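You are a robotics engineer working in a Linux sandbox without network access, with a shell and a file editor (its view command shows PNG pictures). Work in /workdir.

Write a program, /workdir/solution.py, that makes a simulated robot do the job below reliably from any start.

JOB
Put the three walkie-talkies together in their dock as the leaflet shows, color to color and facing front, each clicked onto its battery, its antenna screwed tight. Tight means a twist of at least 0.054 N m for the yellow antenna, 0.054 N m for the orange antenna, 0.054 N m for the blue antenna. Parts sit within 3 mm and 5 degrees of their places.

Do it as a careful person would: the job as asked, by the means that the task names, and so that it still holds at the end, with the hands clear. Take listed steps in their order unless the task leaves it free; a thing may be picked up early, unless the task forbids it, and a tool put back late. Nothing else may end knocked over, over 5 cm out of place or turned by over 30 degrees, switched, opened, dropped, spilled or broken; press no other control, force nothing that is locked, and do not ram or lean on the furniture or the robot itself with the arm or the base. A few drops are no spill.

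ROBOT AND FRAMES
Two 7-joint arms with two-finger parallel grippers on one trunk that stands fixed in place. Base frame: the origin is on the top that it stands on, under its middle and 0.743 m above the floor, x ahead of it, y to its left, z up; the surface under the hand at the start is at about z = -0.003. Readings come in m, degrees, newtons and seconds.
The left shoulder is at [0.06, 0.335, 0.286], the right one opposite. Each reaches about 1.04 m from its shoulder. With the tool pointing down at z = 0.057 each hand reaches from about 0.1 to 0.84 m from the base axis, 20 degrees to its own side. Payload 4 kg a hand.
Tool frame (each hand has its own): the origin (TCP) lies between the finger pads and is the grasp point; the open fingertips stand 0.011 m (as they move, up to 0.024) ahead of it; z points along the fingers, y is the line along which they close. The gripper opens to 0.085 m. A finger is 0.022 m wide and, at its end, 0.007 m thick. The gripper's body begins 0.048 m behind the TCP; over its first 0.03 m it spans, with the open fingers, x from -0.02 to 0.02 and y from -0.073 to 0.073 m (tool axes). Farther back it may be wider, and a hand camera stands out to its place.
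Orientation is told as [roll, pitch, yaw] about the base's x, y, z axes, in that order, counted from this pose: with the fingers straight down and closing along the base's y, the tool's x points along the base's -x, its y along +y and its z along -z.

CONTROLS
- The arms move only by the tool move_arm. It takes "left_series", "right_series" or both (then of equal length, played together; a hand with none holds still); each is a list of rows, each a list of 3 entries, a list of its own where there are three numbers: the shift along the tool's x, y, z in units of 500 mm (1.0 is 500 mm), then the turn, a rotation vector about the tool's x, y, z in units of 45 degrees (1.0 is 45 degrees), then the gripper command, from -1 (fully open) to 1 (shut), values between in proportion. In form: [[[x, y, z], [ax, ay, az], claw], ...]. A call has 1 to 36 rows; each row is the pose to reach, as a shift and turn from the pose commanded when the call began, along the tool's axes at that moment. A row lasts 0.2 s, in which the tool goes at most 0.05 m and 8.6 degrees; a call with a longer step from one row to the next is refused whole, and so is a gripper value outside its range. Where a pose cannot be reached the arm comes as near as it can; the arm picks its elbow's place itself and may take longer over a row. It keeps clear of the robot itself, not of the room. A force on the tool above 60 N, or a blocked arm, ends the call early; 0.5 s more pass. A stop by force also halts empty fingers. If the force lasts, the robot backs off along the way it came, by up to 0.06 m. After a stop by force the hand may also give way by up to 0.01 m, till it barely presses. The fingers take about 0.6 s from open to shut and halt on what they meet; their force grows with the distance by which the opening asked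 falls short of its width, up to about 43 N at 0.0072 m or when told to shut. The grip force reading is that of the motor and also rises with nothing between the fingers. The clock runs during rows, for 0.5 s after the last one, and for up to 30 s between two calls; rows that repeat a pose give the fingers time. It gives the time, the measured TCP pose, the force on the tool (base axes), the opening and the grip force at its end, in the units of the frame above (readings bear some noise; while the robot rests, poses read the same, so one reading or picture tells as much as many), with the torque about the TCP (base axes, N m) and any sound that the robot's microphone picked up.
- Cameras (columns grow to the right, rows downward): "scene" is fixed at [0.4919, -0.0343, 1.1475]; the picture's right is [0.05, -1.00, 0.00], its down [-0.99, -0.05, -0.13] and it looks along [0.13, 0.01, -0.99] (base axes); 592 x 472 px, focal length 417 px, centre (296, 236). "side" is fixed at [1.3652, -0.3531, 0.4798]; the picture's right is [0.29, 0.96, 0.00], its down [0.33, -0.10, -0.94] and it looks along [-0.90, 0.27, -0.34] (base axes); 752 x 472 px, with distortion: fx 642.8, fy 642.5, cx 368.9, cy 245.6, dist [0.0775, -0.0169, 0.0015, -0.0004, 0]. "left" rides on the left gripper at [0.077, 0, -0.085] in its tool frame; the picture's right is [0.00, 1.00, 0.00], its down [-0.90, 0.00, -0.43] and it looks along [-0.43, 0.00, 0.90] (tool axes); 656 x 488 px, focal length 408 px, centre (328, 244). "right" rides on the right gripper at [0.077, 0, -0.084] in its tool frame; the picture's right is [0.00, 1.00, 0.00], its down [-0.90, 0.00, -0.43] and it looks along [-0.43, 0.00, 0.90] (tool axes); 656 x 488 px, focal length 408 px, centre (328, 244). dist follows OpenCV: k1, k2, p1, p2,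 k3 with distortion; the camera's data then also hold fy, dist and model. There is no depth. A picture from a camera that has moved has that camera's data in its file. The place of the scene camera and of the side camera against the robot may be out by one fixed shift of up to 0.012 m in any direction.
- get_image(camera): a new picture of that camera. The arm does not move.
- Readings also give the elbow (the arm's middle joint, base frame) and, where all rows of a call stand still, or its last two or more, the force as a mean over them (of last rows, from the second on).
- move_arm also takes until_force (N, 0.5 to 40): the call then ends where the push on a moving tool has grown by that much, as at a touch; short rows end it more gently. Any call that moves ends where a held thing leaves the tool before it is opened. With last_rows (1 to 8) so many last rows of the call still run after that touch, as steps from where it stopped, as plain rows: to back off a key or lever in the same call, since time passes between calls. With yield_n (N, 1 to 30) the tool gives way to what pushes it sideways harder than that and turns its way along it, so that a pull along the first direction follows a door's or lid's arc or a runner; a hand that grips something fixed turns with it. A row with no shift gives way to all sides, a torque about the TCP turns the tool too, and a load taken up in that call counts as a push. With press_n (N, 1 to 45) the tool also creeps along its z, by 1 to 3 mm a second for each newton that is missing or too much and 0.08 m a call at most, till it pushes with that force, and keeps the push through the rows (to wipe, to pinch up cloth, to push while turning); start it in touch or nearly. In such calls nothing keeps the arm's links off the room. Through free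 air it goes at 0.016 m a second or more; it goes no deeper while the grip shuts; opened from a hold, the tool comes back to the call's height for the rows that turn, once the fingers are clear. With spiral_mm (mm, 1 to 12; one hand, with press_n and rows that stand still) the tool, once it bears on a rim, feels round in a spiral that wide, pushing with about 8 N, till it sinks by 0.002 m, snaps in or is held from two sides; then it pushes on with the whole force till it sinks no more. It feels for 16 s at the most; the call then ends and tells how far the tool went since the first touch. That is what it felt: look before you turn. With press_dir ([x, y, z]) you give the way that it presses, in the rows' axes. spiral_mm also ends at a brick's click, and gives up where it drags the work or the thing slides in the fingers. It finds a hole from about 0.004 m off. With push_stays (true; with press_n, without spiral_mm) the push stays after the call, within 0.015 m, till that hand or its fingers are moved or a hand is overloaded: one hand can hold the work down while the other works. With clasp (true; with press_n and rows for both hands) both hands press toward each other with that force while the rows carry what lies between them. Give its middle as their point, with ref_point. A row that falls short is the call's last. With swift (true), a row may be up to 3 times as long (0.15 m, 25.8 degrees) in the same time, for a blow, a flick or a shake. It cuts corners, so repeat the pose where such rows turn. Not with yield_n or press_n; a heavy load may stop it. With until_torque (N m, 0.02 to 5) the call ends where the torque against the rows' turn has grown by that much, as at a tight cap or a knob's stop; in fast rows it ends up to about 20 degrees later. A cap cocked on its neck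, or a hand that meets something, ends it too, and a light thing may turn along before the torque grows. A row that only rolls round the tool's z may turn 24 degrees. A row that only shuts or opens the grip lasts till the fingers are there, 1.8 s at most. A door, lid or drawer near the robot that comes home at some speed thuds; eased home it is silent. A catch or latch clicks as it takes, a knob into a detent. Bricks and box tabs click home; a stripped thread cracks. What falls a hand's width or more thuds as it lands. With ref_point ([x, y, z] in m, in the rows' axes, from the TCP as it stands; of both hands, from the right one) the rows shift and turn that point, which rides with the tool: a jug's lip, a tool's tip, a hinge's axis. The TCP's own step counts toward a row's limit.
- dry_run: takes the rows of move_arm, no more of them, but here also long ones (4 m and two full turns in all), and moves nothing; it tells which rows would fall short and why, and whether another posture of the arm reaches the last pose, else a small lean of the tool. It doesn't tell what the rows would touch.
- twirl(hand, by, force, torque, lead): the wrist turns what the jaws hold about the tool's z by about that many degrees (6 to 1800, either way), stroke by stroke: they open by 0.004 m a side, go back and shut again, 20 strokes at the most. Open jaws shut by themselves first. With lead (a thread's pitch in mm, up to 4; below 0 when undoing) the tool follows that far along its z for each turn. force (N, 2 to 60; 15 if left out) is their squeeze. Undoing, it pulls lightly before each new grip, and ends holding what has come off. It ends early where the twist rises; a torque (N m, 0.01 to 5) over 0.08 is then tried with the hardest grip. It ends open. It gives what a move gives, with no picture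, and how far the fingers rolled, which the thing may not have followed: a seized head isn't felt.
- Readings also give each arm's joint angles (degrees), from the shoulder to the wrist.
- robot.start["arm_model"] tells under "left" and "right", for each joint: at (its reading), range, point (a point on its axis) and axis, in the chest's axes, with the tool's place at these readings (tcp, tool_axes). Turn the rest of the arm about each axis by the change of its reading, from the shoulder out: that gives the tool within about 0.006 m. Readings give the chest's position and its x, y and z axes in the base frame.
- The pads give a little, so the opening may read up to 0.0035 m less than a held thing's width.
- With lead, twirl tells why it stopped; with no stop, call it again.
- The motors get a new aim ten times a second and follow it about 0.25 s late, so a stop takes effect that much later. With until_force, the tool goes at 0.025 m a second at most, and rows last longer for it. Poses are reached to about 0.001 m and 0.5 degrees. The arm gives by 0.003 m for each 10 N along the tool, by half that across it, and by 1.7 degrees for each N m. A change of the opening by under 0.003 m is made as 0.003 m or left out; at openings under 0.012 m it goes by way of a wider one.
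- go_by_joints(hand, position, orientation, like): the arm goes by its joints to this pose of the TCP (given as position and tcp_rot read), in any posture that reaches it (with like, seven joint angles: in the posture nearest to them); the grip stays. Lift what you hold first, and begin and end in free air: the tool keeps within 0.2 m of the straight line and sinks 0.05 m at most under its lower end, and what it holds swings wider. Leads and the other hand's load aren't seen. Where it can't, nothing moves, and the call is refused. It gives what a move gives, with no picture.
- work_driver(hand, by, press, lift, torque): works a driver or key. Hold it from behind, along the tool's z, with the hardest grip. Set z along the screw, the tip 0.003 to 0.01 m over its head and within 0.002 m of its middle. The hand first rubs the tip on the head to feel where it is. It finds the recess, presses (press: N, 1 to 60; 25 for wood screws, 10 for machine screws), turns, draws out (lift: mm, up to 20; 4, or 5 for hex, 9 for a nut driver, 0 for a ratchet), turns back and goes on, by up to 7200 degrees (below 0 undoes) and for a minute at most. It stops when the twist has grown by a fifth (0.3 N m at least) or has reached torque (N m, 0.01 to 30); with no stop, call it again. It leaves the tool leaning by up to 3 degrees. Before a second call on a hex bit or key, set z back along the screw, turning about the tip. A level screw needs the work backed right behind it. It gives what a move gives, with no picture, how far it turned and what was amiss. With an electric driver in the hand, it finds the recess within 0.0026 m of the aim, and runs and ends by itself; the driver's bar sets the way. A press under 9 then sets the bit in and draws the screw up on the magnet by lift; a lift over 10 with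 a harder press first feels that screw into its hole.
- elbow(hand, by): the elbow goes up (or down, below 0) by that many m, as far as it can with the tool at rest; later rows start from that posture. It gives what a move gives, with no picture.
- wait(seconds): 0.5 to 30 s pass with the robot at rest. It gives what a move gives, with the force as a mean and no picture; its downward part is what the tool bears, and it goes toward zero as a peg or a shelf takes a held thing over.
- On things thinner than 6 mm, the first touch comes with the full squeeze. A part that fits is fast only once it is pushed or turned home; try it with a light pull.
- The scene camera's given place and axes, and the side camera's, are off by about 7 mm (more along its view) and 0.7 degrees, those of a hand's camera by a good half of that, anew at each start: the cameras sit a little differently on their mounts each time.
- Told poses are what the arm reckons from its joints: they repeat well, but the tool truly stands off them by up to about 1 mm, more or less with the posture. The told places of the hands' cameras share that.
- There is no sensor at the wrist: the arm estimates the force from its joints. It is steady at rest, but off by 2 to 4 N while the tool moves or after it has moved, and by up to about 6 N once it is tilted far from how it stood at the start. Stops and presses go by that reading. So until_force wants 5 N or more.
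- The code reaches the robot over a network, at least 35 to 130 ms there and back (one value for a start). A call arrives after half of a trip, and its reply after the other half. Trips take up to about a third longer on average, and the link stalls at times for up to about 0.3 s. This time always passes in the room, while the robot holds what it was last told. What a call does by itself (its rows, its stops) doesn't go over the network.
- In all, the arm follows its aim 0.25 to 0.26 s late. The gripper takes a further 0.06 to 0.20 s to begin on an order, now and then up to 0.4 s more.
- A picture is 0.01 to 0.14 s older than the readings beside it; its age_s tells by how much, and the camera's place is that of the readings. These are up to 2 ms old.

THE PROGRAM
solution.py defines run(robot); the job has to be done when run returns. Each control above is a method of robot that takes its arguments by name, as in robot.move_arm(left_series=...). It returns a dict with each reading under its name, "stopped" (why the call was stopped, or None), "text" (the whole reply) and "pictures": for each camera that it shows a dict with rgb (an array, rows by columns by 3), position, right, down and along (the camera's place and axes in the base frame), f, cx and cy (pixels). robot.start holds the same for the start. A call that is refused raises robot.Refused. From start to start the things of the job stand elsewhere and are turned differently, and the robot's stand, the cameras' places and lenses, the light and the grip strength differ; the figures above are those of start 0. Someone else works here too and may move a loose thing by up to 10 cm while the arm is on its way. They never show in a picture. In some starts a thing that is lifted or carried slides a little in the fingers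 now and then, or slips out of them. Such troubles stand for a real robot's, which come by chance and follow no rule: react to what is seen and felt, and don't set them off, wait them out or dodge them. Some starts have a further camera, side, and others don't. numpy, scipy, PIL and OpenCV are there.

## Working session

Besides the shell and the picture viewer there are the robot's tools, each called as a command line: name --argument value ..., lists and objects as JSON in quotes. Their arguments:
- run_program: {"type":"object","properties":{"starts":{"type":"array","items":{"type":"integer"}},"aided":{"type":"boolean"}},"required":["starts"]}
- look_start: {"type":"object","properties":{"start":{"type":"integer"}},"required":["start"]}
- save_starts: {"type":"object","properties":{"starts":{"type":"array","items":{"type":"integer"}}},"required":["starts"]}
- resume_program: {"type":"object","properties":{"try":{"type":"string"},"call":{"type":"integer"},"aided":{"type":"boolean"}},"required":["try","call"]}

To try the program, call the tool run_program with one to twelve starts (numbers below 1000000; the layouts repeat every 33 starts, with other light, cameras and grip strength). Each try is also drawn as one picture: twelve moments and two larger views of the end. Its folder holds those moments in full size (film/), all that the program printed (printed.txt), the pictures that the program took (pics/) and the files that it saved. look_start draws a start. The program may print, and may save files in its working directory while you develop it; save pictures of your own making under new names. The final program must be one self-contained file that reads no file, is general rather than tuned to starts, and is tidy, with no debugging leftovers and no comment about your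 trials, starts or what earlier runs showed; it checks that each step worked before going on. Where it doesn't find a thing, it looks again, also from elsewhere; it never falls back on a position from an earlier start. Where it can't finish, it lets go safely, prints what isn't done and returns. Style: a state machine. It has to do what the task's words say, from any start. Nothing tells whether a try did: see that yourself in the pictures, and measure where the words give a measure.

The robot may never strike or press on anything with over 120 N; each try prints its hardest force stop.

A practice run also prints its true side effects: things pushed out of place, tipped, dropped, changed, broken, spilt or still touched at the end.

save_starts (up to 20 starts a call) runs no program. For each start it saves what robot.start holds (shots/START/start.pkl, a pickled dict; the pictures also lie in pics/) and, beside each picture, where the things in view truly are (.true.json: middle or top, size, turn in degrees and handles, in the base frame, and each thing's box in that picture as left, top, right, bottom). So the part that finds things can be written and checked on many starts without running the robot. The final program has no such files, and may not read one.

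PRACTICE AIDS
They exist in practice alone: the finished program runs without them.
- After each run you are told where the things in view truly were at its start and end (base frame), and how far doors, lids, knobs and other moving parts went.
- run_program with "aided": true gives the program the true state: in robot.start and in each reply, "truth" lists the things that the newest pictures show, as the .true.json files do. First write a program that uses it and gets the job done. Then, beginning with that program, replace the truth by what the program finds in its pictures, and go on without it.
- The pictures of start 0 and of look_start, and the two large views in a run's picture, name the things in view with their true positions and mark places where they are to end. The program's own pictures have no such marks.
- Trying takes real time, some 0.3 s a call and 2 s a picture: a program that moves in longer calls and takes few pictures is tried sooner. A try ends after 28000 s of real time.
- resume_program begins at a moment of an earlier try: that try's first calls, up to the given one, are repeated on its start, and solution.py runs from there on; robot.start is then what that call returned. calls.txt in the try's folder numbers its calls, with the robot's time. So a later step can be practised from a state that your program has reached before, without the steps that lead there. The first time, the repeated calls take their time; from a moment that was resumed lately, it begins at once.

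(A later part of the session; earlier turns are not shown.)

View /workdir/dev/m.png

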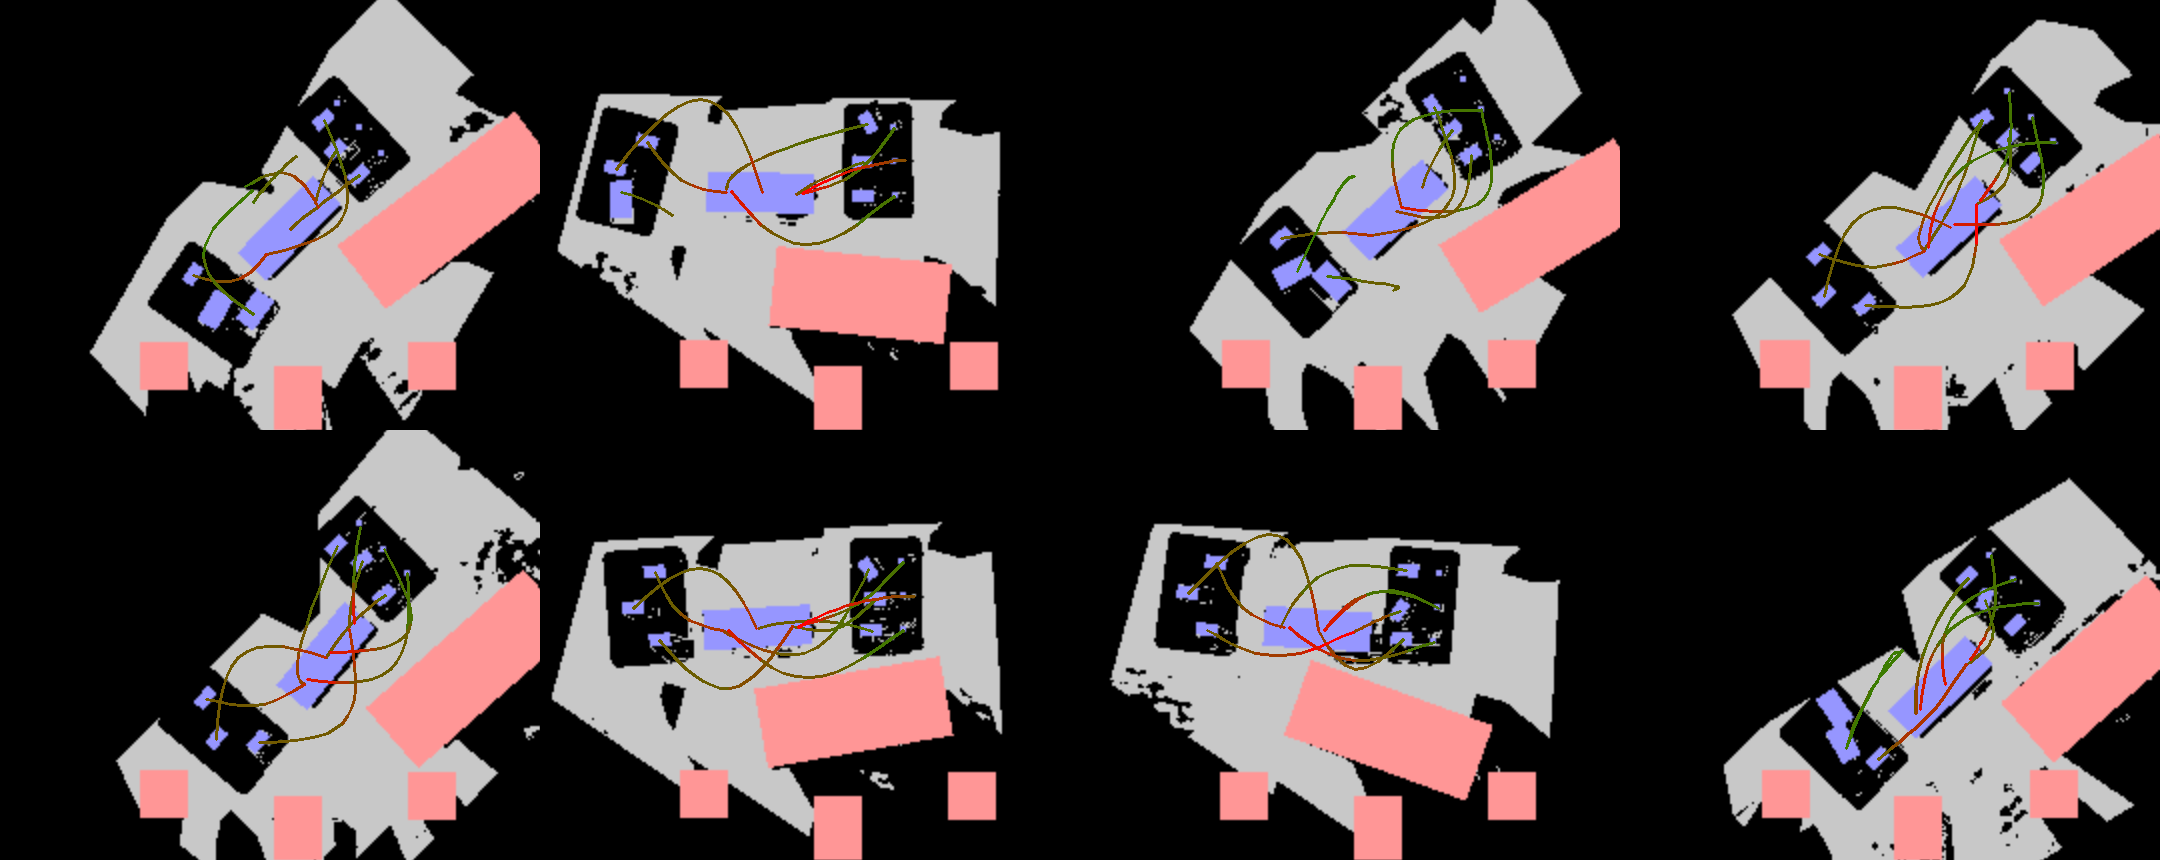

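```bash
cd /workdir; wc -l dev/src/*.py dev/hook.py; cat dev/src/00_head.py dev/src/10_shapes.py
```

```text
  117 dev/src/00_head.py
   86 dev/src/10_shapes.py
  265 dev/src/20_vision.py
  205 dev/src/30_finding.py
  178 dev/src/40_arm.py
  170 dev/src/50_scene.py
   97 dev/src/60_plan.py
  132 dev/src/70_hands.py
  357 dev/src/80_job.py
   83 dev/hook.py
 1690 total
"""Assemble three walkie-talkies in their dock: batteries, then radios, then antennas.

Things are found by fitting their known shapes to the hand cameras' pictures. A planner picks
the arm and the grasp, and sets a part down on the way if it has to be stood up, turned or
handed over. The class Job at the end is the state machine that runs and checks the steps.

Lengths are in metres, angles in radians; a pose is a 4 x 4 matrix in the base frame.
"""
import contextlib
import itertools
from collections import Counter, namedtuple
from enum import Enum

import cv2
import numpy as np
from scipy.ndimage import maximum_filter1d
from scipy.spatial.transform import Rotation

DEG = np.pi / 180
X, Y, Z = np.eye(3)
TOOL_DOWN = np.diag([-1.0, 1.0, -1.0, 1.0])


class Setback(Exception):
    """A step did not work; the state machine decides how to go on."""


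class DockMoved(Setback):
    """The dock has to be found anew."""


# ---------------------------------------------------------------- geometry

def shift(offset):
    pose = np.eye(4)
    pose[:3, 3] = offset
    return pose


def turn(rotation_vector):
    pose = np.eye(4)
    pose[:3, :3] = cv2.Rodrigues(np.asarray(rotation_vector, float))[0]
    return pose


def nudge(step):
    """The pose of a shift step[:3] with a turn step[3:]."""
    return shift(step[:3]) @ turn(step[3:])


def step_of(pose):
    return np.r_[pose[:3, 3], Rotation.from_matrix(pose[:3, :3]).as_rotvec()]


def between(first, second):
    """The second pose as seen from the first."""
    return np.linalg.inv(first) @ second


def gap(first, second):
    """Distance and angle between two poses."""
    step = step_of(between(first, second))
    return np.linalg.norm(step[:3]), np.linalg.norm(step[3:])


def apply(pose, points):
    """Points carried by one pose or by each of a stack of poses."""
    return points @ np.swapaxes(pose[..., :3, :3], -1, -2) + pose[..., None, :3, 3]


def unit(vectors):
    return vectors / np.maximum(np.linalg.norm(vectors, axis=-1, keepdims=True), 1e-12)


def dot(first, second):
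    return np.sum(first * second, axis=-1)


def wrap(angle):
    return (angle + np.pi) % (2 * np.pi) - np.pi


def bearing(vector):
    return np.arctan2(vector[..., 1], vector[..., 0])


def angle_about(axis, first, second):
    return np.arctan2(dot(axis, np.cross(first, second)), dot(first, second))


def ramp(value, zero, one):
    return np.clip((value - zero) / (one - zero), 0, 1)


class Block:
    """A box that the hand has to keep clear of, given by two corners in its own frame."""

    def __init__(self, pose, low, high):
        self.pose = pose @ shift(np.add(low, high) / 2)
        self.half = np.subtract(high, low) / 2
        self.top = self.pose[2, 3] + np.abs(self.pose[2, :3]) @ self.half

    def distance(self, points):
        beyond = np.abs((points - self.pose[:3, 3]) @ self.pose[:3, :3]) - self.half
        return np.linalg.norm(np.maximum(beyond, 0), axis=-1) + np.minimum(beyond.max(-1), 0)

    def distance_in_plan(self, points):
        return np.maximum(self.distance(points * [1, 1, 0] + Z * self.pose[2, 3]), 0)


def clearance(poses, balls, blocks):
    """For each pose, the least room between the blocks and balls (x, y, z, radius) riding on it."""
    centres = apply(poses, balls[:, :3])
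    room = np.full(centres.shape[:-2], np.inf)
    for block in blocks:
        room = np.minimum(room, (block.distance(centres) - balls[:, 3]).min(-1))
    return room


# ---------------------------------------------------------------- shapes
# Every part has its origin in the middle of its foot, z up and its front toward -y.
# The dock's origin is the middle of its top, the leaflet's the middle of its front edge.

COLOURS = ("yellow", "orange", "blue")
KINDS = ("battery", "radio", "antenna")
POCKET_X = {"yellow": -0.088, "orange": 0.0, "blue": 0.088}
DOCK_HALF, DOCK_HEIGHT, POCKET_DEPTH = (0.134, 0.05), 0.042, 0.028
HALF_WIDTH, HALF_DEPTH = 0.027, 0.016
BATTERY_HEIGHT, PLUG_HEIGHT = 0.058, 0.008
RADIO_HEIGHT, KNOB_HEIGHT, STUD_X, STUD_HEIGHT = 0.082, 0.009, -0.015, 0.005
ANTENNA_WIDTH, THREAD_PITCH, THREAD_TURNS = 0.015, 0.001, 3
LEAFLET_HALF, LEAFLET_DEPTH, LEAFLET_HEIGHT, LEAFLET_RUN = 0.215, 0.2, 0.27, 0.577
TRAY_FLOOR, TRAY_RIM, HOLDER_HEIGHT = 0.004, 0.012, 0.012

# A convex piece. Its finish is a colour, "paint" (the part's own colour), "dark", "grey", "brass"
# or "print". It sits on the face of the part's first piece that has the normal `facing`.
Piece = namedtuple("Piece", "corners finish facing")


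def box(x, y, z, finish, facing=None, rounding=0.0):
    corners = np.array(list(itertools.product(x, y, z)), float)
    if rounding:
        outward = np.sign(corners - corners.mean(0))[:, None]
        octant = unit(np.array(list(itertools.product((0.0, 1.0), repeat=3))[1:]))
        corners = (corners[:, None] + outward * rounding * (octant - 1)).reshape(-1, 3)
    return Piece(corners, finish, facing)


def cylinder(x, rings, finish, facing=None):
    angles = np.arange(20) * np.pi / 10
    return Piece(np.array([(x + radius * np.cos(a), radius * np.sin(a), z)
                           for z, radius in rings for a in angles]), finish, facing)


def span(half, middle=0.0):
    return middle - half, middle + half


SHAPES = {
    "battery": [
        box(span(HALF_WIDTH), span(HALF_DEPTH), (0, BATTERY_HEIGHT), "paint", rounding=0.0024),
        box(span(0.0176), span(0.0076), (BATTERY_HEIGHT, BATTERY_HEIGHT + PLUG_HEIGHT), "dark", Z),
        box(span(0.02), [-HALF_DEPTH], (0.032, 0.052), "print", -Y)],
    "radio": [
        box(span(HALF_WIDTH), span(HALF_DEPTH), (0, RADIO_HEIGHT), "paint", rounding=0.003),
        cylinder(0.017, [(RADIO_HEIGHT, 0.0065), (RADIO_HEIGHT + KNOB_HEIGHT, 0.0065)], "dark", Z),
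        cylinder(STUD_X, [(RADIO_HEIGHT, 0.0028), (RADIO_HEIGHT + STUD_HEIGHT, 0.0026)], "brass", Z),
        box(span(0.021), [-HALF_DEPTH], (0.008, 0.0755), "print", -Y),
        box([-HALF_WIDTH - 0.0006], span(0.007), (0.0395, 0.0685), "dark", -X)],
    "antenna": [
        cylinder(0, [(0, 0.0075), (0.038, 0.0075), (0.04, 0.0063)], "paint"),
        cylinder(0, [(0.04, 0.0059), (0.072, 0.005), (0.075, 0.0036)], "dark", Z)],
    "dock": [box(span(DOCK_HALF[0]), span(DOCK_HALF[1]), (-DOCK_HEIGHT, 0), "grey", rounding=0.004)]
    + [box(span(0.028, x), span(0.017), [0], "dark", Z) for x in POCKET_X.values()]
    + [box(span(0.03, x), span(0.009, -0.033), [0], colour, Z) for colour, x in POCKET_X.items()],
    "leaflet": [Piece(np.array([(x, y, z) for x in span(LEAFLET_HALF) for y, z in (
        (0, 0), (LEAFLET_DEPTH, 0), (LEAFLET_RUN * LEAFLET_HEIGHT, LEAFLET_HEIGHT))]), "print", None)],
}


class Thing:
    """A part, the dock or the leaflet. What lies lower than `sunk_to` is hidden in a pocket or holder."""

    def __init__(self, kind, colour=None, pose=None, sunk_to=-np.inf):
        self.kind, self.colour, self.pose, self.sunk_to = kind, colour, pose, sunk_to
        self.key, self.pieces, self.votes = (kind, colour), SHAPES[kind], np.zeros(4)
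        corners = np.vstack([piece.corners for piece in self.pieces])
        self.low, self.high = corners.min(0), corners.max(0)
        self.body = np.ptp(self.pieces[0].corners, axis=0)
        self.core = self.pieces[0].corners.min(0) + self.body / 2

    def __str__(self):
        return f"{self.colour} {self.kind}"

    def at(self, pose):
        return Thing(self.kind, self.colour, pose, self.sunk_to)

    @property
    def middle(self):
        return apply(self.pose, self.core[None])[0]

    def block(self):
        return Block(self.pose, self.low, self.high)
```

```bash
cd /workdir; cat dev/src/40_arm.py dev/src/50_scene.py
```

```text
# ---------------------------------------------------------------- arms

WIDE_OPEN, FINGER_PLAY, STAND_OFF = 0.085, 0.009, 0.07
BOWS = [(0.08, 0), (-0.08, 0)] + [(0, aside) for aside in (0, 0.05, -0.05, 0.1, -0.1, 0.17, -0.17, 0.26, -0.26)]
FOREARM_BALLS = np.array([(0, 0, -back, 0.06) for back in (0.08, 0.16, 0.24, 0.32)])


def fingertip_lead(opening):
    """How far the fingertips stand ahead of the TCP; they swing on links of 57.5 mm."""
    return np.sqrt(0.0575 ** 2 - (0.037 - (WIDE_OPEN - opening) / 2) ** 2) - 0.033


def hand_balls(opening):
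    """Balls that cover fingers, gripper, camera and wrist, in the tool frame."""
    tip, pad = fingertip_lead(opening), opening / 2
    finger = [(0.0075, pad + 0.004, tip - 0.0035, 0.0045), (0, pad + 0.004, tip - 0.0035, 0.0045),
              (0.007, pad + 0.005, tip - 0.012, 0.0055), (0.006, pad + 0.007, tip - 0.021, 0.007),
              (0.006, pad + 0.008, tip - 0.033, 0.008), (0.004, pad + 0.019, tip - 0.051, 0.014),
              (0.008, pad / 2 + 0.02, -0.06, 0.013), (0, pad / 3 + 0.044, -0.072, 0.018),
              (0, 0.035, -0.095, 0.03)]
    balls = {(sx * x, sy * y, z, r) for x, y, z, r in finger for sx in (-1, 1) for sy in (-1, 1)}
    balls |= {(0, 0, -0.105, 0.043), (0, 0, -0.15, 0.05), (0, 0, -0.2, 0.05), (0, 0, -0.255, 0.055),
              (0, 0, -0.31, 0.065), (0.055, 0, -0.12, 0.025)}
    for side in (-1, 1):
        balls |= {(0.083, side * 0.01, -0.098, 0.028), (0.058, side * 0.025, -0.17, 0.035)}
    return np.array(sorted(balls))


Posture = namedtuple("Posture", "stretch heading swing bend roll")


class Arm:
    """One arm: its readings, what it can reach, and its moves."""

    def __init__(self, robot, side):
        self.robot, self.side = robot, side
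        model = robot.start["arm_model"][side]
        joints = np.array(model["point"] + [model["tcp"]])
        self.shoulder = joints[1] + robot.start["chest position"]
        self.upper, self.fore, self.hand = np.linalg.norm(joints[3::2] - joints[1:7:2], axis=1)
        self.roll_sign = np.sign(np.dot(model["axis"][6], joints[7] - joints[5]))
        self.asked_opening = WIDE_OPEN
        self.lens_error, self.white = np.eye(4), np.ones(3, np.float32)
        self.note(robot.start)
        self.lens = between(self.pose, camera_pose(robot.start["pictures"][side]))

    def note(self, reply):
        def reading(name):
            return np.array(reply[f"{self.side}_{name}"])

        tilt = Rotation.from_euler("xyz", reading("tcp_rot"), degrees=True).as_rotvec()
        self.pose = shift(reading("position")) @ turn(tilt) @ TOOL_DOWN
        self.joints = reading("joint angles") * DEG
        self.force, self.moment = reading("contact_force"), reading("moment")
        self.opening = float(reading("opening"))
        self.stopped, self.heard = reply["stopped"], str(reply.get("heard", ""))

    def forearm(self, poses):
        """For tool poses, the frame at the wrist with z along the forearm and y along the elbow's axis."""
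        wrist = poses[..., :3, 3] - self.hand * poses[..., :3, 2] - self.shoulder
        stretch, outward = np.linalg.norm(wrist, axis=-1, keepdims=True), unit(wrist * [1, 1, 0])
        cosine = (stretch ** 2 + self.fore ** 2 - self.upper ** 2) / (2 * stretch * self.fore)
        slope = np.arcsin(wrist[..., 2:] / stretch) - np.arccos(np.clip(cosine, -1, 1))
        along, axis = outward * np.cos(slope) + Z * np.sin(slope), np.cross(Z, outward)
        frames = poses.copy()
        frames[..., :3, :] = np.stack([np.cross(axis, along), axis, along, wrist + self.shoulder], -1)
        return frames

    def posture(self, poses):
        """Shoulder-to-wrist distance, heading and three wrist angles with the elbow up."""
        _, axis, along, wrist = np.moveaxis(self.forearm(poses)[..., :3, :], -1, 0)
        tool_x, tool_z, reach = poses[..., :3, 0], poses[..., :3, 2], wrist - self.shoulder
        hinge = unit(np.cross(along, tool_z))
        return Posture(np.linalg.norm(reach, axis=-1), bearing(reach), angle_about(along, axis, hinge),
                       angle_about(hinge, along, tool_z), angle_about(tool_z, np.cross(tool_z, hinge), tool_x))

    def loads(self, poses):
        """How near each pose comes to each of the arm's limits: 1 at the limit, 0 or less at ease."""
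        stretch, heading, swing, bend, roll = self.posture(poses)
        return np.stack([(stretch - self.upper - self.fore + 0.06) / 0.048, (0.31 - stretch) / 0.052,
                         (np.abs(heading) - 130 * DEG) / (40 * DEG), (np.abs(swing) - 60 * DEG) / (55 * DEG),
                         (bend - 98 * DEG) / (15 * DEG), (32 * DEG - bend) / (20 * DEG),
                         (np.abs(roll) - 150 * DEG) / (22 * DEG)], -1)

    def strain(self, poses):
        """How awkward each pose is: 0 at ease, infinite out of reach."""
        loads, roll = np.maximum(self.loads(poses), 0), np.abs(self.posture(poses).roll)
        return np.where(loads.max(-1) > 1, np.inf, dot(loads, loads) + 0.6 * ramp(roll, np.pi / 2, np.pi) ** 2)

    def allows(self, way):
        """Whether the way keeps about within the limits, the wrist's roll apart."""
        loads = self.loads(way)[:, :-1]
        return (loads < np.maximum(loads[0], 1) + 0.2).all()

    def to_polar(self, pose):
        """A pose as radius, heading and height about the shoulder, lean (two numbers) and yaw."""
        offset = pose[:3, 3] - self.shoulder
        local = turn(-Z * bearing(offset)) @ pose
        lean = unit(np.cross(-Z, local[:3, 2])) * np.arccos(np.clip(-local[2, 2], -1, 1))
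        yaw = bearing((turn(-lean) @ local)[:3, 0])
        return np.array([np.hypot(*offset[:2]), bearing(offset), offset[2], *lean[:2], yaw])

    def from_polar(self, polar):
        radius, heading, height, lean_x, lean_y, yaw = polar
        return (shift(self.shoulder) @ turn(Z * heading) @ shift([radius, 0, height])
                @ turn([lean_x, lean_y, 0]) @ turn(Z * (yaw + np.pi)) @ TOOL_DOWN)

    def tracks(self, goal):
        """Ways round the shoulder to the goal, some bowed aside, with no regard to what is in them."""
        first, last = self.to_polar(self.pose), self.to_polar(goal)
        near, ahead = wrap(last[5] - first[5]), turn(Z * bearing(goal[:3, 3] - self.pose[:3, 3]))[:3, :2]
        leaning = np.abs([first[3:5], last[3:5]]).max() > 20 * DEG
        for spin, righting in itertools.product((near, near - np.sign(near) * 2 * np.pi), range(1 + leaning)):
            last[5] = first[5] + spin
            count = np.abs((last - first) / [0.025, 0.025 / last[0], 0.04, 0.1, 0.1, 0.13]).max()
            polar = np.linspace(first, last, int(count) + 3)
            bow = np.sin(np.linspace(0, np.pi, len(polar)))[:, None]
            polar[:, 3:5] *= 1 - righting * bow
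            direct = np.array([self.from_polar(point) for point in polar])
            if abs(np.unwrap(np.r_[self.roll_sign * self.joints[6], self.posture(direct).roll])[-1]) < 182 * DEG:
                for offset in BOWS:
                    track = direct.copy()
                    track[:, :3, 3] += bow * (ahead @ offset)
                    yield track

    def rows(self, poses, start):
        """The poses as rows of a call; turns past a half circle are counted on, not wrapped."""
        claw = float(np.clip(1 - 2 * self.asked_opening / WIDE_OPEN, -1, 1))
        rows, spin = [], np.zeros(3)
        for pose in poses:
            offset, short_way = np.split(step_of(between(start, pose)), 2)
            spin = min(short_way, short_way - 2 * np.pi * unit(short_way),
                       key=lambda way: np.linalg.norm(way - spin))
            rows.append([(offset / 0.5).tolist(), (spin / (45 * DEG)).tolist(), claw])
        return {f"{self.side}_series": rows}

    def follow(self, corners, stride=0.045, swing=8.3 * DEG, **options):
        """Go in straight lines through the poses; False if the move was stopped."""
        poses = [self.pose]
        for corner in corners:
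            start = poses[-1]
            count = max(1, int(np.ceil(np.max(np.divide(gap(start, corner), (stride, swing))))))
            step = step_of(between(start, corner))
            poses += [start @ nudge(step * (i + 1) / count) for i in range(count)]
        for i in range(1, len(poses), 36):
            self.note(self.robot.move_arm(**self.rows(poses[i:i + 36], poses[i - 1]), **options))
            if self.stopped:
                return False
        return True

    def can_follow(self, way):
        picks = np.unique(np.linspace(0, len(way) - 1, 24).round().astype(int))
        return "short" not in self.robot.dry_run(**self.rows(way[picks], self.pose))["text"]

    def set_fingers(self, opening):
        self.asked_opening = opening
        self.follow([self.pose])

    def feel_toward(self, pose, force=8):
        """Go slowly to the pose; True if something was touched on the way."""
        return not self.follow([pose], stride=0.005, until_force=force)

    def back_off(self, distance=STAND_OFF):
        self.follow([self.pose @ shift(-Z * distance)], stride=0.015)

    def unwind(self):
        """Turn a shoulder that stands back to front; the tool has to be high in free air."""
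        like = np.r_[wrap(self.joints[:3] * [1, -1, 1] + [np.pi, 0, np.pi]), self.joints[3:]]
        angles = Rotation.from_matrix((self.pose @ TOOL_DOWN)[:3, :3]).as_euler("xyz", degrees=True)
        with contextlib.suppress(self.robot.Refused):
            self.note(self.robot.go_by_joints(hand=self.side, position=self.pose[:3, 3].tolist(),
                                              orientation=angles.tolist(), like=(like / DEG).tolist()))

    def raise_elbow(self):
        with contextlib.suppress(self.robot.Refused):
            self.note(self.robot.elbow(hand=self.side, by=0.25))


# ---------------------------------------------------------------- what is known

PARTS = list(itertools.product(KINDS, COLOURS))
SEATS = {"battery": (0, 0, 0), "radio": (0, 0, BATTERY_HEIGHT),
         "antenna": (STUD_X, 0, BATTERY_HEIGHT + RADIO_HEIGHT + 0.0005)}
SLIDING = np.array([0.0003, 0.0003, 0.006, 0.004, 0.004, 0.004])
SWINGING = np.array([0.004, 0.0003, 0.004, 0.004, 0.1, 0.004])
DOCK_DRIFT = np.array([0.004, 0.004, 0, 0, 0, 0.03])
FAIR_FIT = 0.55
CARRY_HEIGHT, BERTH = 0.034, 0.018


class Scene:
    """Where things are. A part is loose, held, seated in the dock, or else not found."""

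    def __init__(self, arms):
        self.dock = self.leaflet = self.held = self.in_hand = self.table_tint = None
        self.loose, self.seated, self.last_seen, self.holders = {}, set(), {}, {}
        self.fixtures = [Block(np.eye(4), (-0.1, -0.06, 0), (0.06, 0.06, 1))]
        self.fixtures += [Block(shift(arm.shoulder), (-0.06, -0.06, -0.3), (0.06, 0.06, 0.1)) for arm in arms]
        self.fence, self.headroom = [], LEAFLET_HEIGHT + 0.025
        self.bare, self.inland = np.zeros((MAP_CELLS, MAP_CELLS), bool), None

    @property
    def level(self):
        return self.dock.pose[2, 3] - DOCK_HEIGHT if self.dock else 0.0

    def beside_dock(self, x, y):
        return apply(self.dock.pose, np.array([[x, y, -0.01]]))[0]

    def in_seat(self, key):
        kind, colour = key
        pose = self.dock.pose @ shift([POCKET_X[colour], 0, -POCKET_DEPTH]) @ shift(SEATS[kind])
        return Thing(kind, colour, pose, self.dock.pose[2, 3])

    def things(self, but=None):
        known = [self.dock, self.leaflet, self.held, *self.loose.values(), *map(self.in_seat, self.seated)]
        return [thing for thing in known if thing and thing.key != but]

    def blocks(self, but=None):
        return [thing.block() for thing in self.things(but) if thing not in (self.leaflet, self.held)]

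    def fence_leaflet(self, doubt):
        half, step = LEAFLET_HALF + doubt, LEAFLET_HEIGHT / 6
        self.fence = [Block(self.leaflet.pose, (-half, LEAFLET_RUN * height, 0), (half, LEAFLET_DEPTH, height + step))
                      for height in step * np.arange(6)]
        self.fixtures += self.fence

    def lifted(self, track, balls):
        """The track, raised so that the balls pass over all things; its ends go straight up and down."""
        way = track.copy()
        if self.held:
            way[:, 2, 3] = track[[0, -1], 2, 3].min()
        centres, radii = apply(way, balls[:, :3]), balls[:, 3]
        from_ends = np.minimum(*(np.linalg.norm((centres - end)[..., :2], axis=-1) for end in centres[[0, -1]]))
        berth = radii + np.minimum(0.6 * from_ends, BERTH)
        lowest = np.full(berth.shape, self.level + (CARRY_HEIGHT if self.held else self.headroom))
        for block in self.fixtures + self.blocks():
            lowest = np.maximum(lowest, np.where(block.distance_in_plan(centres) < berth, block.top + BERTH, -1))
        heights = way[:, 2, 3] + np.maximum(lowest + radii - centres[..., 2], 0).max(1)
        heights = maximum_filter1d(heights, 3)
        heights[[0, -1]] = np.maximum(heights, track[:, 2, 3])[[0, -1]]
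        way[:, 2, 3] = np.minimum(np.maximum.accumulate(heights), np.maximum.accumulate(heights[::-1])[::-1])
        return np.concatenate([track[:1], way, track[-1:]])

    def cost_of(self, way):
        """Its length; with a part in the hand, weighted by how far and where that could fall."""
        places, weights = way[:, :3, 3], 1
        if self.held:
            weights = (places[1:, 2] - self.level) ** 2 * (1 + 2 * self.brink(places[1:]))
        return np.sum(weights * np.linalg.norm(np.diff(places, axis=0), axis=1))

    def notice(self, view, expected=None):
        """Bring all that the view shows up to date; the expected part has to be in it."""
        if self.held:
            self.follow_held(view)
        self.follow_dock(view)
        confirmed = self.seated | {self.held and self.held.key}
        for key, part in list(self.loose.items()):
            if key == expected or share_in_view(view, part, self.things(key)) > 0.75:
                if settle(view, part, self.things(key)) > FAIR_FIT + 0.07:
                    confirmed.add(key)
                else:
                    del self.loose[key]
        for colour in COLOURS:
            for part in spot_parts(view, colour, self.dock, self.things()):
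                if part.key not in confirmed:
                    confirmed.add(part.key)
                    self.loose[part.key] = part
        for key in confirmed & set(self.loose):
            part = self.loose[key]
            self.last_seen[key] = part.middle
            if part.kind != "antenna":
                weigh_sides(view, part, self.things(key))
            elif part.sunk_to > self.level + HOLDER_HEIGHT:
                self.holders[key] = Block(part.pose, (-0.012, -0.012, 0), (0.012, 0.012, HOLDER_HEIGHT))
        self.map_bare_table(view)

    def follow_held(self, view):
        """Fit the held part: it may slide down in the fingers and, less readily, swing in them."""
        part, hand, others = self.held, view.arm.pose, self.things(self.held.key)
        refine(part, [view], others, SLIDING, (24, 10, 4, 3))
        swung = part.at(part.pose)
        refine(swung, [view], others, SWINGING, (24, 10, 4, 3), axes=hand)
        if grade(view, swung, others) > grade(view, part, others) + 0.5 * gap(part.pose, swung.pose)[1]:
            part.pose = swung.pose
        self.in_hand = between(hand, part.pose)

    def follow_dock(self, view):
        fit, others = self.dock.at(self.dock.pose), self.things(self.dock.key)
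        share = share_in_view(view, fit, others)
        if share > 0.1:
            refine(fit, [view], others, DOCK_DRIFT, (14, 5, 3))
            if grade(view, fit, others) > FAIR_FIT:
                self.dock = fit
            elif share > 0.5:
                raise DockMoved("the dock is not where it was")

    def accept_dock(self, view, dock):
        """Take a rough sighting as the dock if it can be fitted to the view."""
        former, self.dock = self.dock, dock
        if former:
            dock.pose = shift(view.on_level(view.project(dock.middle), former.middle[2]) - dock.middle) @ dock.pose
        for reach in (14, 8, 3):
            refine(dock, [view], self.things(dock.key), [0.02, 0.02, 0 if former else 0.01, 0, 0, 0.1], [reach])
        if share_in_view(view, dock, []) < 0.7 or grade(view, dock, self.things(dock.key)) < FAIR_FIT + 0.07:
            self.dock = former
        return self.dock is dock

    def is_seated(self, view, key):
        part, others = self.in_seat(key), self.things(key)
        if share_in_view(view, part, others) < 0.25:
            return True
        refine(part, [view], others, [0.002, 0.002, 0.001, 0.01, 0.01, 0.03], (6, 3))
        return grade(view, part, others) > FAIR_FIT

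    def map_bare_table(self, view):
        """Mark the cells that have the table's colour, and how far inside its outline each cell lies."""
        rgb, shown = plan_view(view, np.log(view.rgb), self.level)
        tint = rgb - rgb.mean(-1, keepdims=True)
        if self.table_tint is None:
            beside = np.abs(self.dock.block().distance(map_points(self.level)) - 0.04) < 0.02
            self.table_tint = np.median(tint[shown & beside], axis=0)
        tolerance = max(0.06, 0.45 * np.linalg.norm(self.table_tint))
        self.bare |= shown & (np.linalg.norm(tint - self.table_tint, axis=-1) < tolerance)
        top = cv2.morphologyEx(np.uint8(self.bare), cv2.MORPH_OPEN, np.ones((9, 9), np.uint8))
        top[self.dock.block().distance_in_plan(map_points(0)) == 0] = 1
        cv2.fillConvexPoly(top, cv2.convexHull(cv2.findNonZero(top)), 1)
        self.inland = cv2.distanceTransform(top, cv2.DIST_L2, 5) * CELL

    def brink(self, places):
        """From 0 for places well inside the table that has been seen, to 1 at its edge."""
        cells = (places[None, :, 1::-1] - MAP_CORNER[::-1]) / CELL
        return ramp(sample(self.inland, cells)[0], 0.2, 0.03)

    def free_spots(self, near):
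        """A few places of bare table, well apart, on the way from a point to the dock."""
        room = cv2.distanceTransform(np.uint8(self.bare), cv2.DIST_L2, 5) * CELL
        places = map_points(self.level)[room > 0.06]
        for block in self.fixtures + self.blocks():
            places = places[block.distance(places) > 0.07]
        places = places[np.linalg.norm(places - self.dock.middle, axis=1) < 0.42]
        for _ in range(6):
            if len(places):
                detour = sum(np.linalg.norm(places - end, axis=1) ** 2 for end in (near, self.dock.middle))
                detour += 0.06 * self.brink(places)
                yield places[detour.argmin()]
                places = places[np.linalg.norm(places - places[detour.argmin()], axis=1) > 0.1]
```

```bash
cd /workdir; cat dev/src/60_plan.py dev/src/70_hands.py
```

```text
# ---------------------------------------------------------------- planning

# `pose` is the tool's in the part's frame.
Grasp = namedtuple("Grasp", "name pose width tilt cost")
# One pick and place. `stop` is where the part is set down, or None if it goes into its seat.
Hop = namedtuple("Hop", "cost key arm grasp stop")


def grasps_of(part):
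    """Grasps across the part's width and depth, tilted from straight down to level."""
    grasps, top = [], part.body[2] - 0.026
    for spin in range(0, 360, 30 if part.kind == "antenna" else 90):
        width = part.body[0 if spin % 180 else 1]
        for tilt in (0, 15, -15, 30, -30, 45, -45, 60, -60, 90, -90):
            for height in (top, part.body[2] / 2, 0.02) if abs(tilt) == 90 else (top,):
                depth = np.interp(abs(tilt), (45, 90), (-0.003, 0.0055)) - fingertip_lead(width)
                pose = (shift(Z * height) @ turn(Z * spin * DEG) @ TOOL_DOWN
                        @ turn(Y * tilt * DEG) @ shift(Z * depth))
                grasps.append(Grasp((spin, tilt, height), pose, width, abs(tilt), 10 * width))
    return grasps


def hold_costs(scene, arms, part, poses, grasps):
    """What it costs to hold the part, by arm, pose and grasp: infinite where it can't be done."""
    blocks = scene.fixtures + scene.blocks(part.key) + list(scene.holders.values())
    costs = np.full((len(arms), len(poses), len(grasps)), np.inf)
    for column, grasp in enumerate(grasps):
        tools, balls = poses @ grasp.pose, hand_balls(grasp.width + FINGER_PLAY)
        balls[balls[:, 3] > 0.02, 3] += 0.008
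        lowest = (apply(tools, balls[:, :3])[..., 2] - balls[:, 3])[:, balls[:, 3] > 0.012].min(1)
        rows = np.flatnonzero((tools[:, 2, 2] < -0.45) & (np.abs(tools[:, 2, 1]) < 0.4)
                              & (lowest > scene.level + TRAY_RIM + 0.005))
        tools = tools[rows]
        stages = np.array([tools, tools @ shift(-Z * 0.02), tools @ shift(-Z * STAND_OFF),
                           shift(Z * 0.11) @ tools])
        room = clearance(stages, balls, blocks).min(0)
        common = np.where(room > 0, 2 * ramp(room, 0.006, 0) ** 2, np.inf) + 2 * (1 + tools[:, 2, 2])
        for layer, arm in enumerate(arms):
            free = clearance(arm.forearm(tools), FOREARM_BALLS, scene.fence) > 0.01
            costs[layer, rows[free], column] = (common + arm.strain(stages).max(0))[free]
    return costs


def plan(scene, arms, part, surcharge):
    """The first hop of the cheapest way from the part's place into its seat, or None.

    `surcharge(arm, grasp)` adds to the cost of that first hop.
    """
    grasps, yaws = grasps_of(part), np.arange(0, 360, 30) * DEG
    seat = scene.in_seat(part.key).pose
    seats = [seat @ turn(Z * yaw) for yaw in (yaws if part.kind == "antenna" else [0])]
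    lying = [face for face in FACES[1:] if turn(face)[2, :3] @ part.pose[2, :3] > 0.7]
    stops = [resting(part, face, yaw, spot, scene.level)
             for spot in scene.free_spots(part.middle) for face in [FACES[0], *lying] for yaw in yaws]
    poses = np.array([part.pose, *stops, *seats])
    holding = hold_costs(scene, arms, part, poses, grasps)
    taking = holding + [grasp.cost for grasp in grasps]
    holding[:, -len(seats):] += [(grasp.tilt / 20) ** 2 if grasp.tilt <= 45 else np.inf for grasp in grasps]

    stopover = (8 if part.kind == "antenna" else 2) + scene.brink(poses[:, :3, 3]) + 2 * sum(
        np.linalg.norm(poses[:, :3, 3] - end[:3, 3], axis=1) for end in (part.pose, seat))
    to_go = np.r_[np.full(1 + len(stops), np.inf), np.zeros(len(seats))]
    for _ in range(3):
        onward = (holding + to_go[:, None]).min(1, keepdims=True)
        to_go[1:-len(seats)] = ((taking + onward).min((0, 2)) + stopover)[1:-len(seats)]
    first = np.array([[surcharge(arm, grasp) for grasp in grasps] for arm in arms])
    totals = holding + to_go[:, None] + (first if part is scene.held else first + taking[:, 0])[:, None]
    layer, row, column = np.unravel_index(totals.argmin(), totals.shape)
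    if np.isinf(totals.min()):
        return None
    return Hop(totals.min(), part.key, arms[layer], grasps[column], poses[row] if row <= len(stops) else None)


def viewpoints(scene, arm, target, distance, lean):
    """Tool poses from which the arm's camera sees the target from that far, and their costs."""
    sideways = np.cross(unit((target - arm.shoulder) * [1, 1, 0]), Z)
    aim = turn(lean) @ shift(-apply(arm.lens, np.array([[0, -0.08 * distance, distance]]))[0])
    tilts, yaws = np.array(list(itertools.product((0, 15, -15, 30, 45), range(0, 360, 15)))).T * DEG
    poses = np.array([shift(target) @ turn(sideways * tilt) @ turn(Z * yaw) @ TOOL_DOWN @ aim
                      for tilt, yaw in zip(tilts, yaws)])
    room = clearance(poses, hand_balls(WIDE_OPEN), scene.fixtures + scene.blocks())
    free = (room > 0.02) & (poses[:, 2, 3] > scene.level + scene.headroom)
    return poses, np.where(free, arm.strain(poses) + np.abs(tilts) / (15 * DEG), np.inf)


def roll_range(scene, arm, point, but):
    """A run of upright tool poses, 10 degrees apart, that the wrist can roll through with ease."""
    upright = shift(point) @ TOOL_DOWN
    rolls = np.arange(-140, 141, 10) * DEG
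    poses = np.array([upright @ turn(Z * (roll - arm.posture(upright).roll)) for roll in rolls])
    room = clearance(poses, hand_balls(0.03), scene.fixtures + scene.blocks(but))
    free = (room > 0.002) & np.isfinite(arm.strain(shift(Z * STAND_OFF) @ poses))
    runs = [np.arange(first, last) for first in range(len(rolls))
            for last in range(first, min(first + 15, len(rolls)) + 1) if free[first:last].all()]
    return poses[max(runs, key=lambda run: (len(run), -abs(rolls[run].sum())))]


# ---------------------------------------------------------------- moving and looking

class Hands:
    """Moves and looks with one arm at a time; the other waits aside."""

    def __init__(self, robot):
        self.robot = robot
        self.arms = [Arm(robot, side) for side in ("left", "right")]
        self.scene = Scene(self.arms)

    def travel(self, arm, goal):
        """Go to the goal by a free way; False if there is none or the arm falls short."""
        if arm is not self.arm:
            self.park()
            self.arm = arm
        if abs(arm.joints[2]) > 50 * DEG:
            arm.raise_elbow()
        balls, held = hand_balls(max(arm.opening, arm.asked_opening)), self.scene.held
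        if held:
            points = np.array(list(itertools.product(*np.linspace(held.low, held.high, 4).T)))
            balls = np.vstack([balls, np.insert(apply(self.scene.in_hand, points), 3, 0.001, axis=1)])
        ways = [self.scene.lifted(track, balls) for track in arm.tracks(goal)]
        ways = [way for way in ways if arm.allows(way)
                and clearance(arm.forearm(way), FOREARM_BALLS, self.scene.fence).min() > 0]
        for way in sorted(ways, key=self.scene.cost_of)[:5]:
            if arm.can_follow(way):
                self.move([pose for before, pose in zip(way, way[1:-1]) if not np.allclose(before, pose)] + [goal])
                distance, angle = gap(arm.pose, goal)
                return distance < 0.006 and angle < 3 * DEG
        return False

    def move(self, poses, **options):
        went = self.arm.follow(poses, **options)
        self.check_hold()
        if not went:
            raise Setback(f"the {self.arm.side} arm was stopped: {self.arm.stopped}")

    def check_hold(self):
        scene, part = self.scene, self.scene.held
        if part:
            part.pose = self.arm.pose @ scene.in_hand
            scene.last_seen[part.key] = part.middle
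            if self.arm.opening < 0.005:
                scene.held = None
                raise Setback(f"the {part} slipped out of the fingers")

    def park(self):
        arm = self.arm
        yaw = np.clip(arm.to_polar(arm.pose)[5], -1.5, 1.5)
        if abs(arm.joints[0]) > 100 * DEG > abs(arm.posture(arm.pose).heading) + 30 * DEG:
            if self.travel(arm, arm.from_polar([0.38, arm.to_polar(arm.pose)[1], 0.12, 0, 0, yaw])):
                arm.unwind()
        for heading in np.sign(arm.shoulder[1]) * np.array([60, 40, 80]) * DEG:
            if self.travel(arm, arm.from_polar([0.38, heading, 0.1, 0, 0, yaw])):
                return
        raise Setback(f"the {arm.side} arm finds no way aside")

    def park_both(self):
        for self.arm in sorted(self.arms, key=lambda arm: arm is not self.arm):
            self.park()

    def photo(self, camera=None):
        picture = self.robot.get_image(camera=camera or self.arm.side)["pictures"]
        return View(picture[camera]) if camera else View(picture[self.arm.side], self.arm)

    def look(self, target, distance, arms, lean=(0, 0, 0), dislike=None):
        """A view of the target from the handiest pose, or None. `dislike` prices tool poses."""
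        options = []
        for arm in [self.arm] if self.scene.held else arms:
            poses, costs = viewpoints(self.scene, arm, target, distance, np.multiply(lean, DEG))
            costs += [0.4 * gap(arm.pose, pose)[1] + 1.5 * (arm is not self.arm) for pose in poses]
            costs += dislike(poses) if dislike else 0
            options += [(cost, arm, pose) for cost, pose in zip(costs, poses) if np.isfinite(cost)]
        for _, arm, pose in sorted(options, key=lambda option: option[0])[:24:4]:
            if not self.scene.held and arm.pose[2, 3] > self.scene.level + 0.07:
                arm.asked_opening = WIDE_OPEN
            if self.travel(arm, pose):
                return self.photo()
        return None

    def take(self, part, grasp):
        """From the stand-off, close the fingers on the part and lift it a little."""
        arm, goal = self.arm, part.pose @ grasp.pose
        self.move([goal @ shift(-Z * (STAND_OFF - 0.005))])
        if arm.feel_toward(goal, 10) and gap(arm.pose, goal)[0] > 0.004:
            raise Setback(f"the fingers met something on their way to the {part}")
        arm.set_fingers(0)
        if abs(arm.opening - grasp.width + 0.001) > 0.004:
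            raise Setback(f"the fingers did not close squarely on the {part}")
        miss = step_of(between(arm.pose, goal)) * [1, 0, 1, 0, 1, 0]
        self.scene.in_hand = nudge(miss) @ np.linalg.inv(grasp.pose)
        self.scene.held, part.sunk_to = self.scene.loose.pop(part.key), -np.inf
        self.move([shift(Z * 0.024) @ arm.pose], stride=0.008)

    def hand_for(self, pose, height):
        """The tool pose that has the held part that high above the pose."""
        return shift(Z * height) @ pose @ np.linalg.inv(self.scene.in_hand)

    def carry_over(self, pose, height):
        if not self.travel(self.arm, self.hand_for(pose, height)):
            raise Setback(f"there is no way to carry the {self.scene.held} there")
        self.scene.notice(self.photo())

    def lower_onto(self, pose, height):
        """Bring the held part down from that height; returns how far above the pose it rests."""
        self.move([self.hand_for(pose, height - 0.002)])
        for force in (7, 12):
            self.arm.feel_toward(self.hand_for(pose, -0.006), force)
            self.check_hold()
            proud = self.scene.held.pose[2, 3] - pose[2, 3]
            if proud < 0.005:
                break
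        return proud

    def stroke(self, start, angle, opening):
        """Grip an antenna in the start pose, turn it and let go; returns the twist that it held."""
        arm = self.arm
        self.move([start], stride=0.01)
        arm.set_fingers(opening)
        if arm.opening < ANTENNA_WIDTH - 0.003:
            raise Setback("the antenna is not between the fingers")
        self.move([start @ nudge([0, 0, THREAD_PITCH * angle / (2 * np.pi), 0, 0, angle])])
        loaded = arm.moment[2]
        arm.set_fingers(ANTENNA_WIDTH + FINGER_PLAY)
        return loaded - arm.moment[2]

    def let_go(self):
        self.arm.set_fingers(min(self.arm.opening + FINGER_PLAY + 0.002, WIDE_OPEN))
        self.scene.held = None
```

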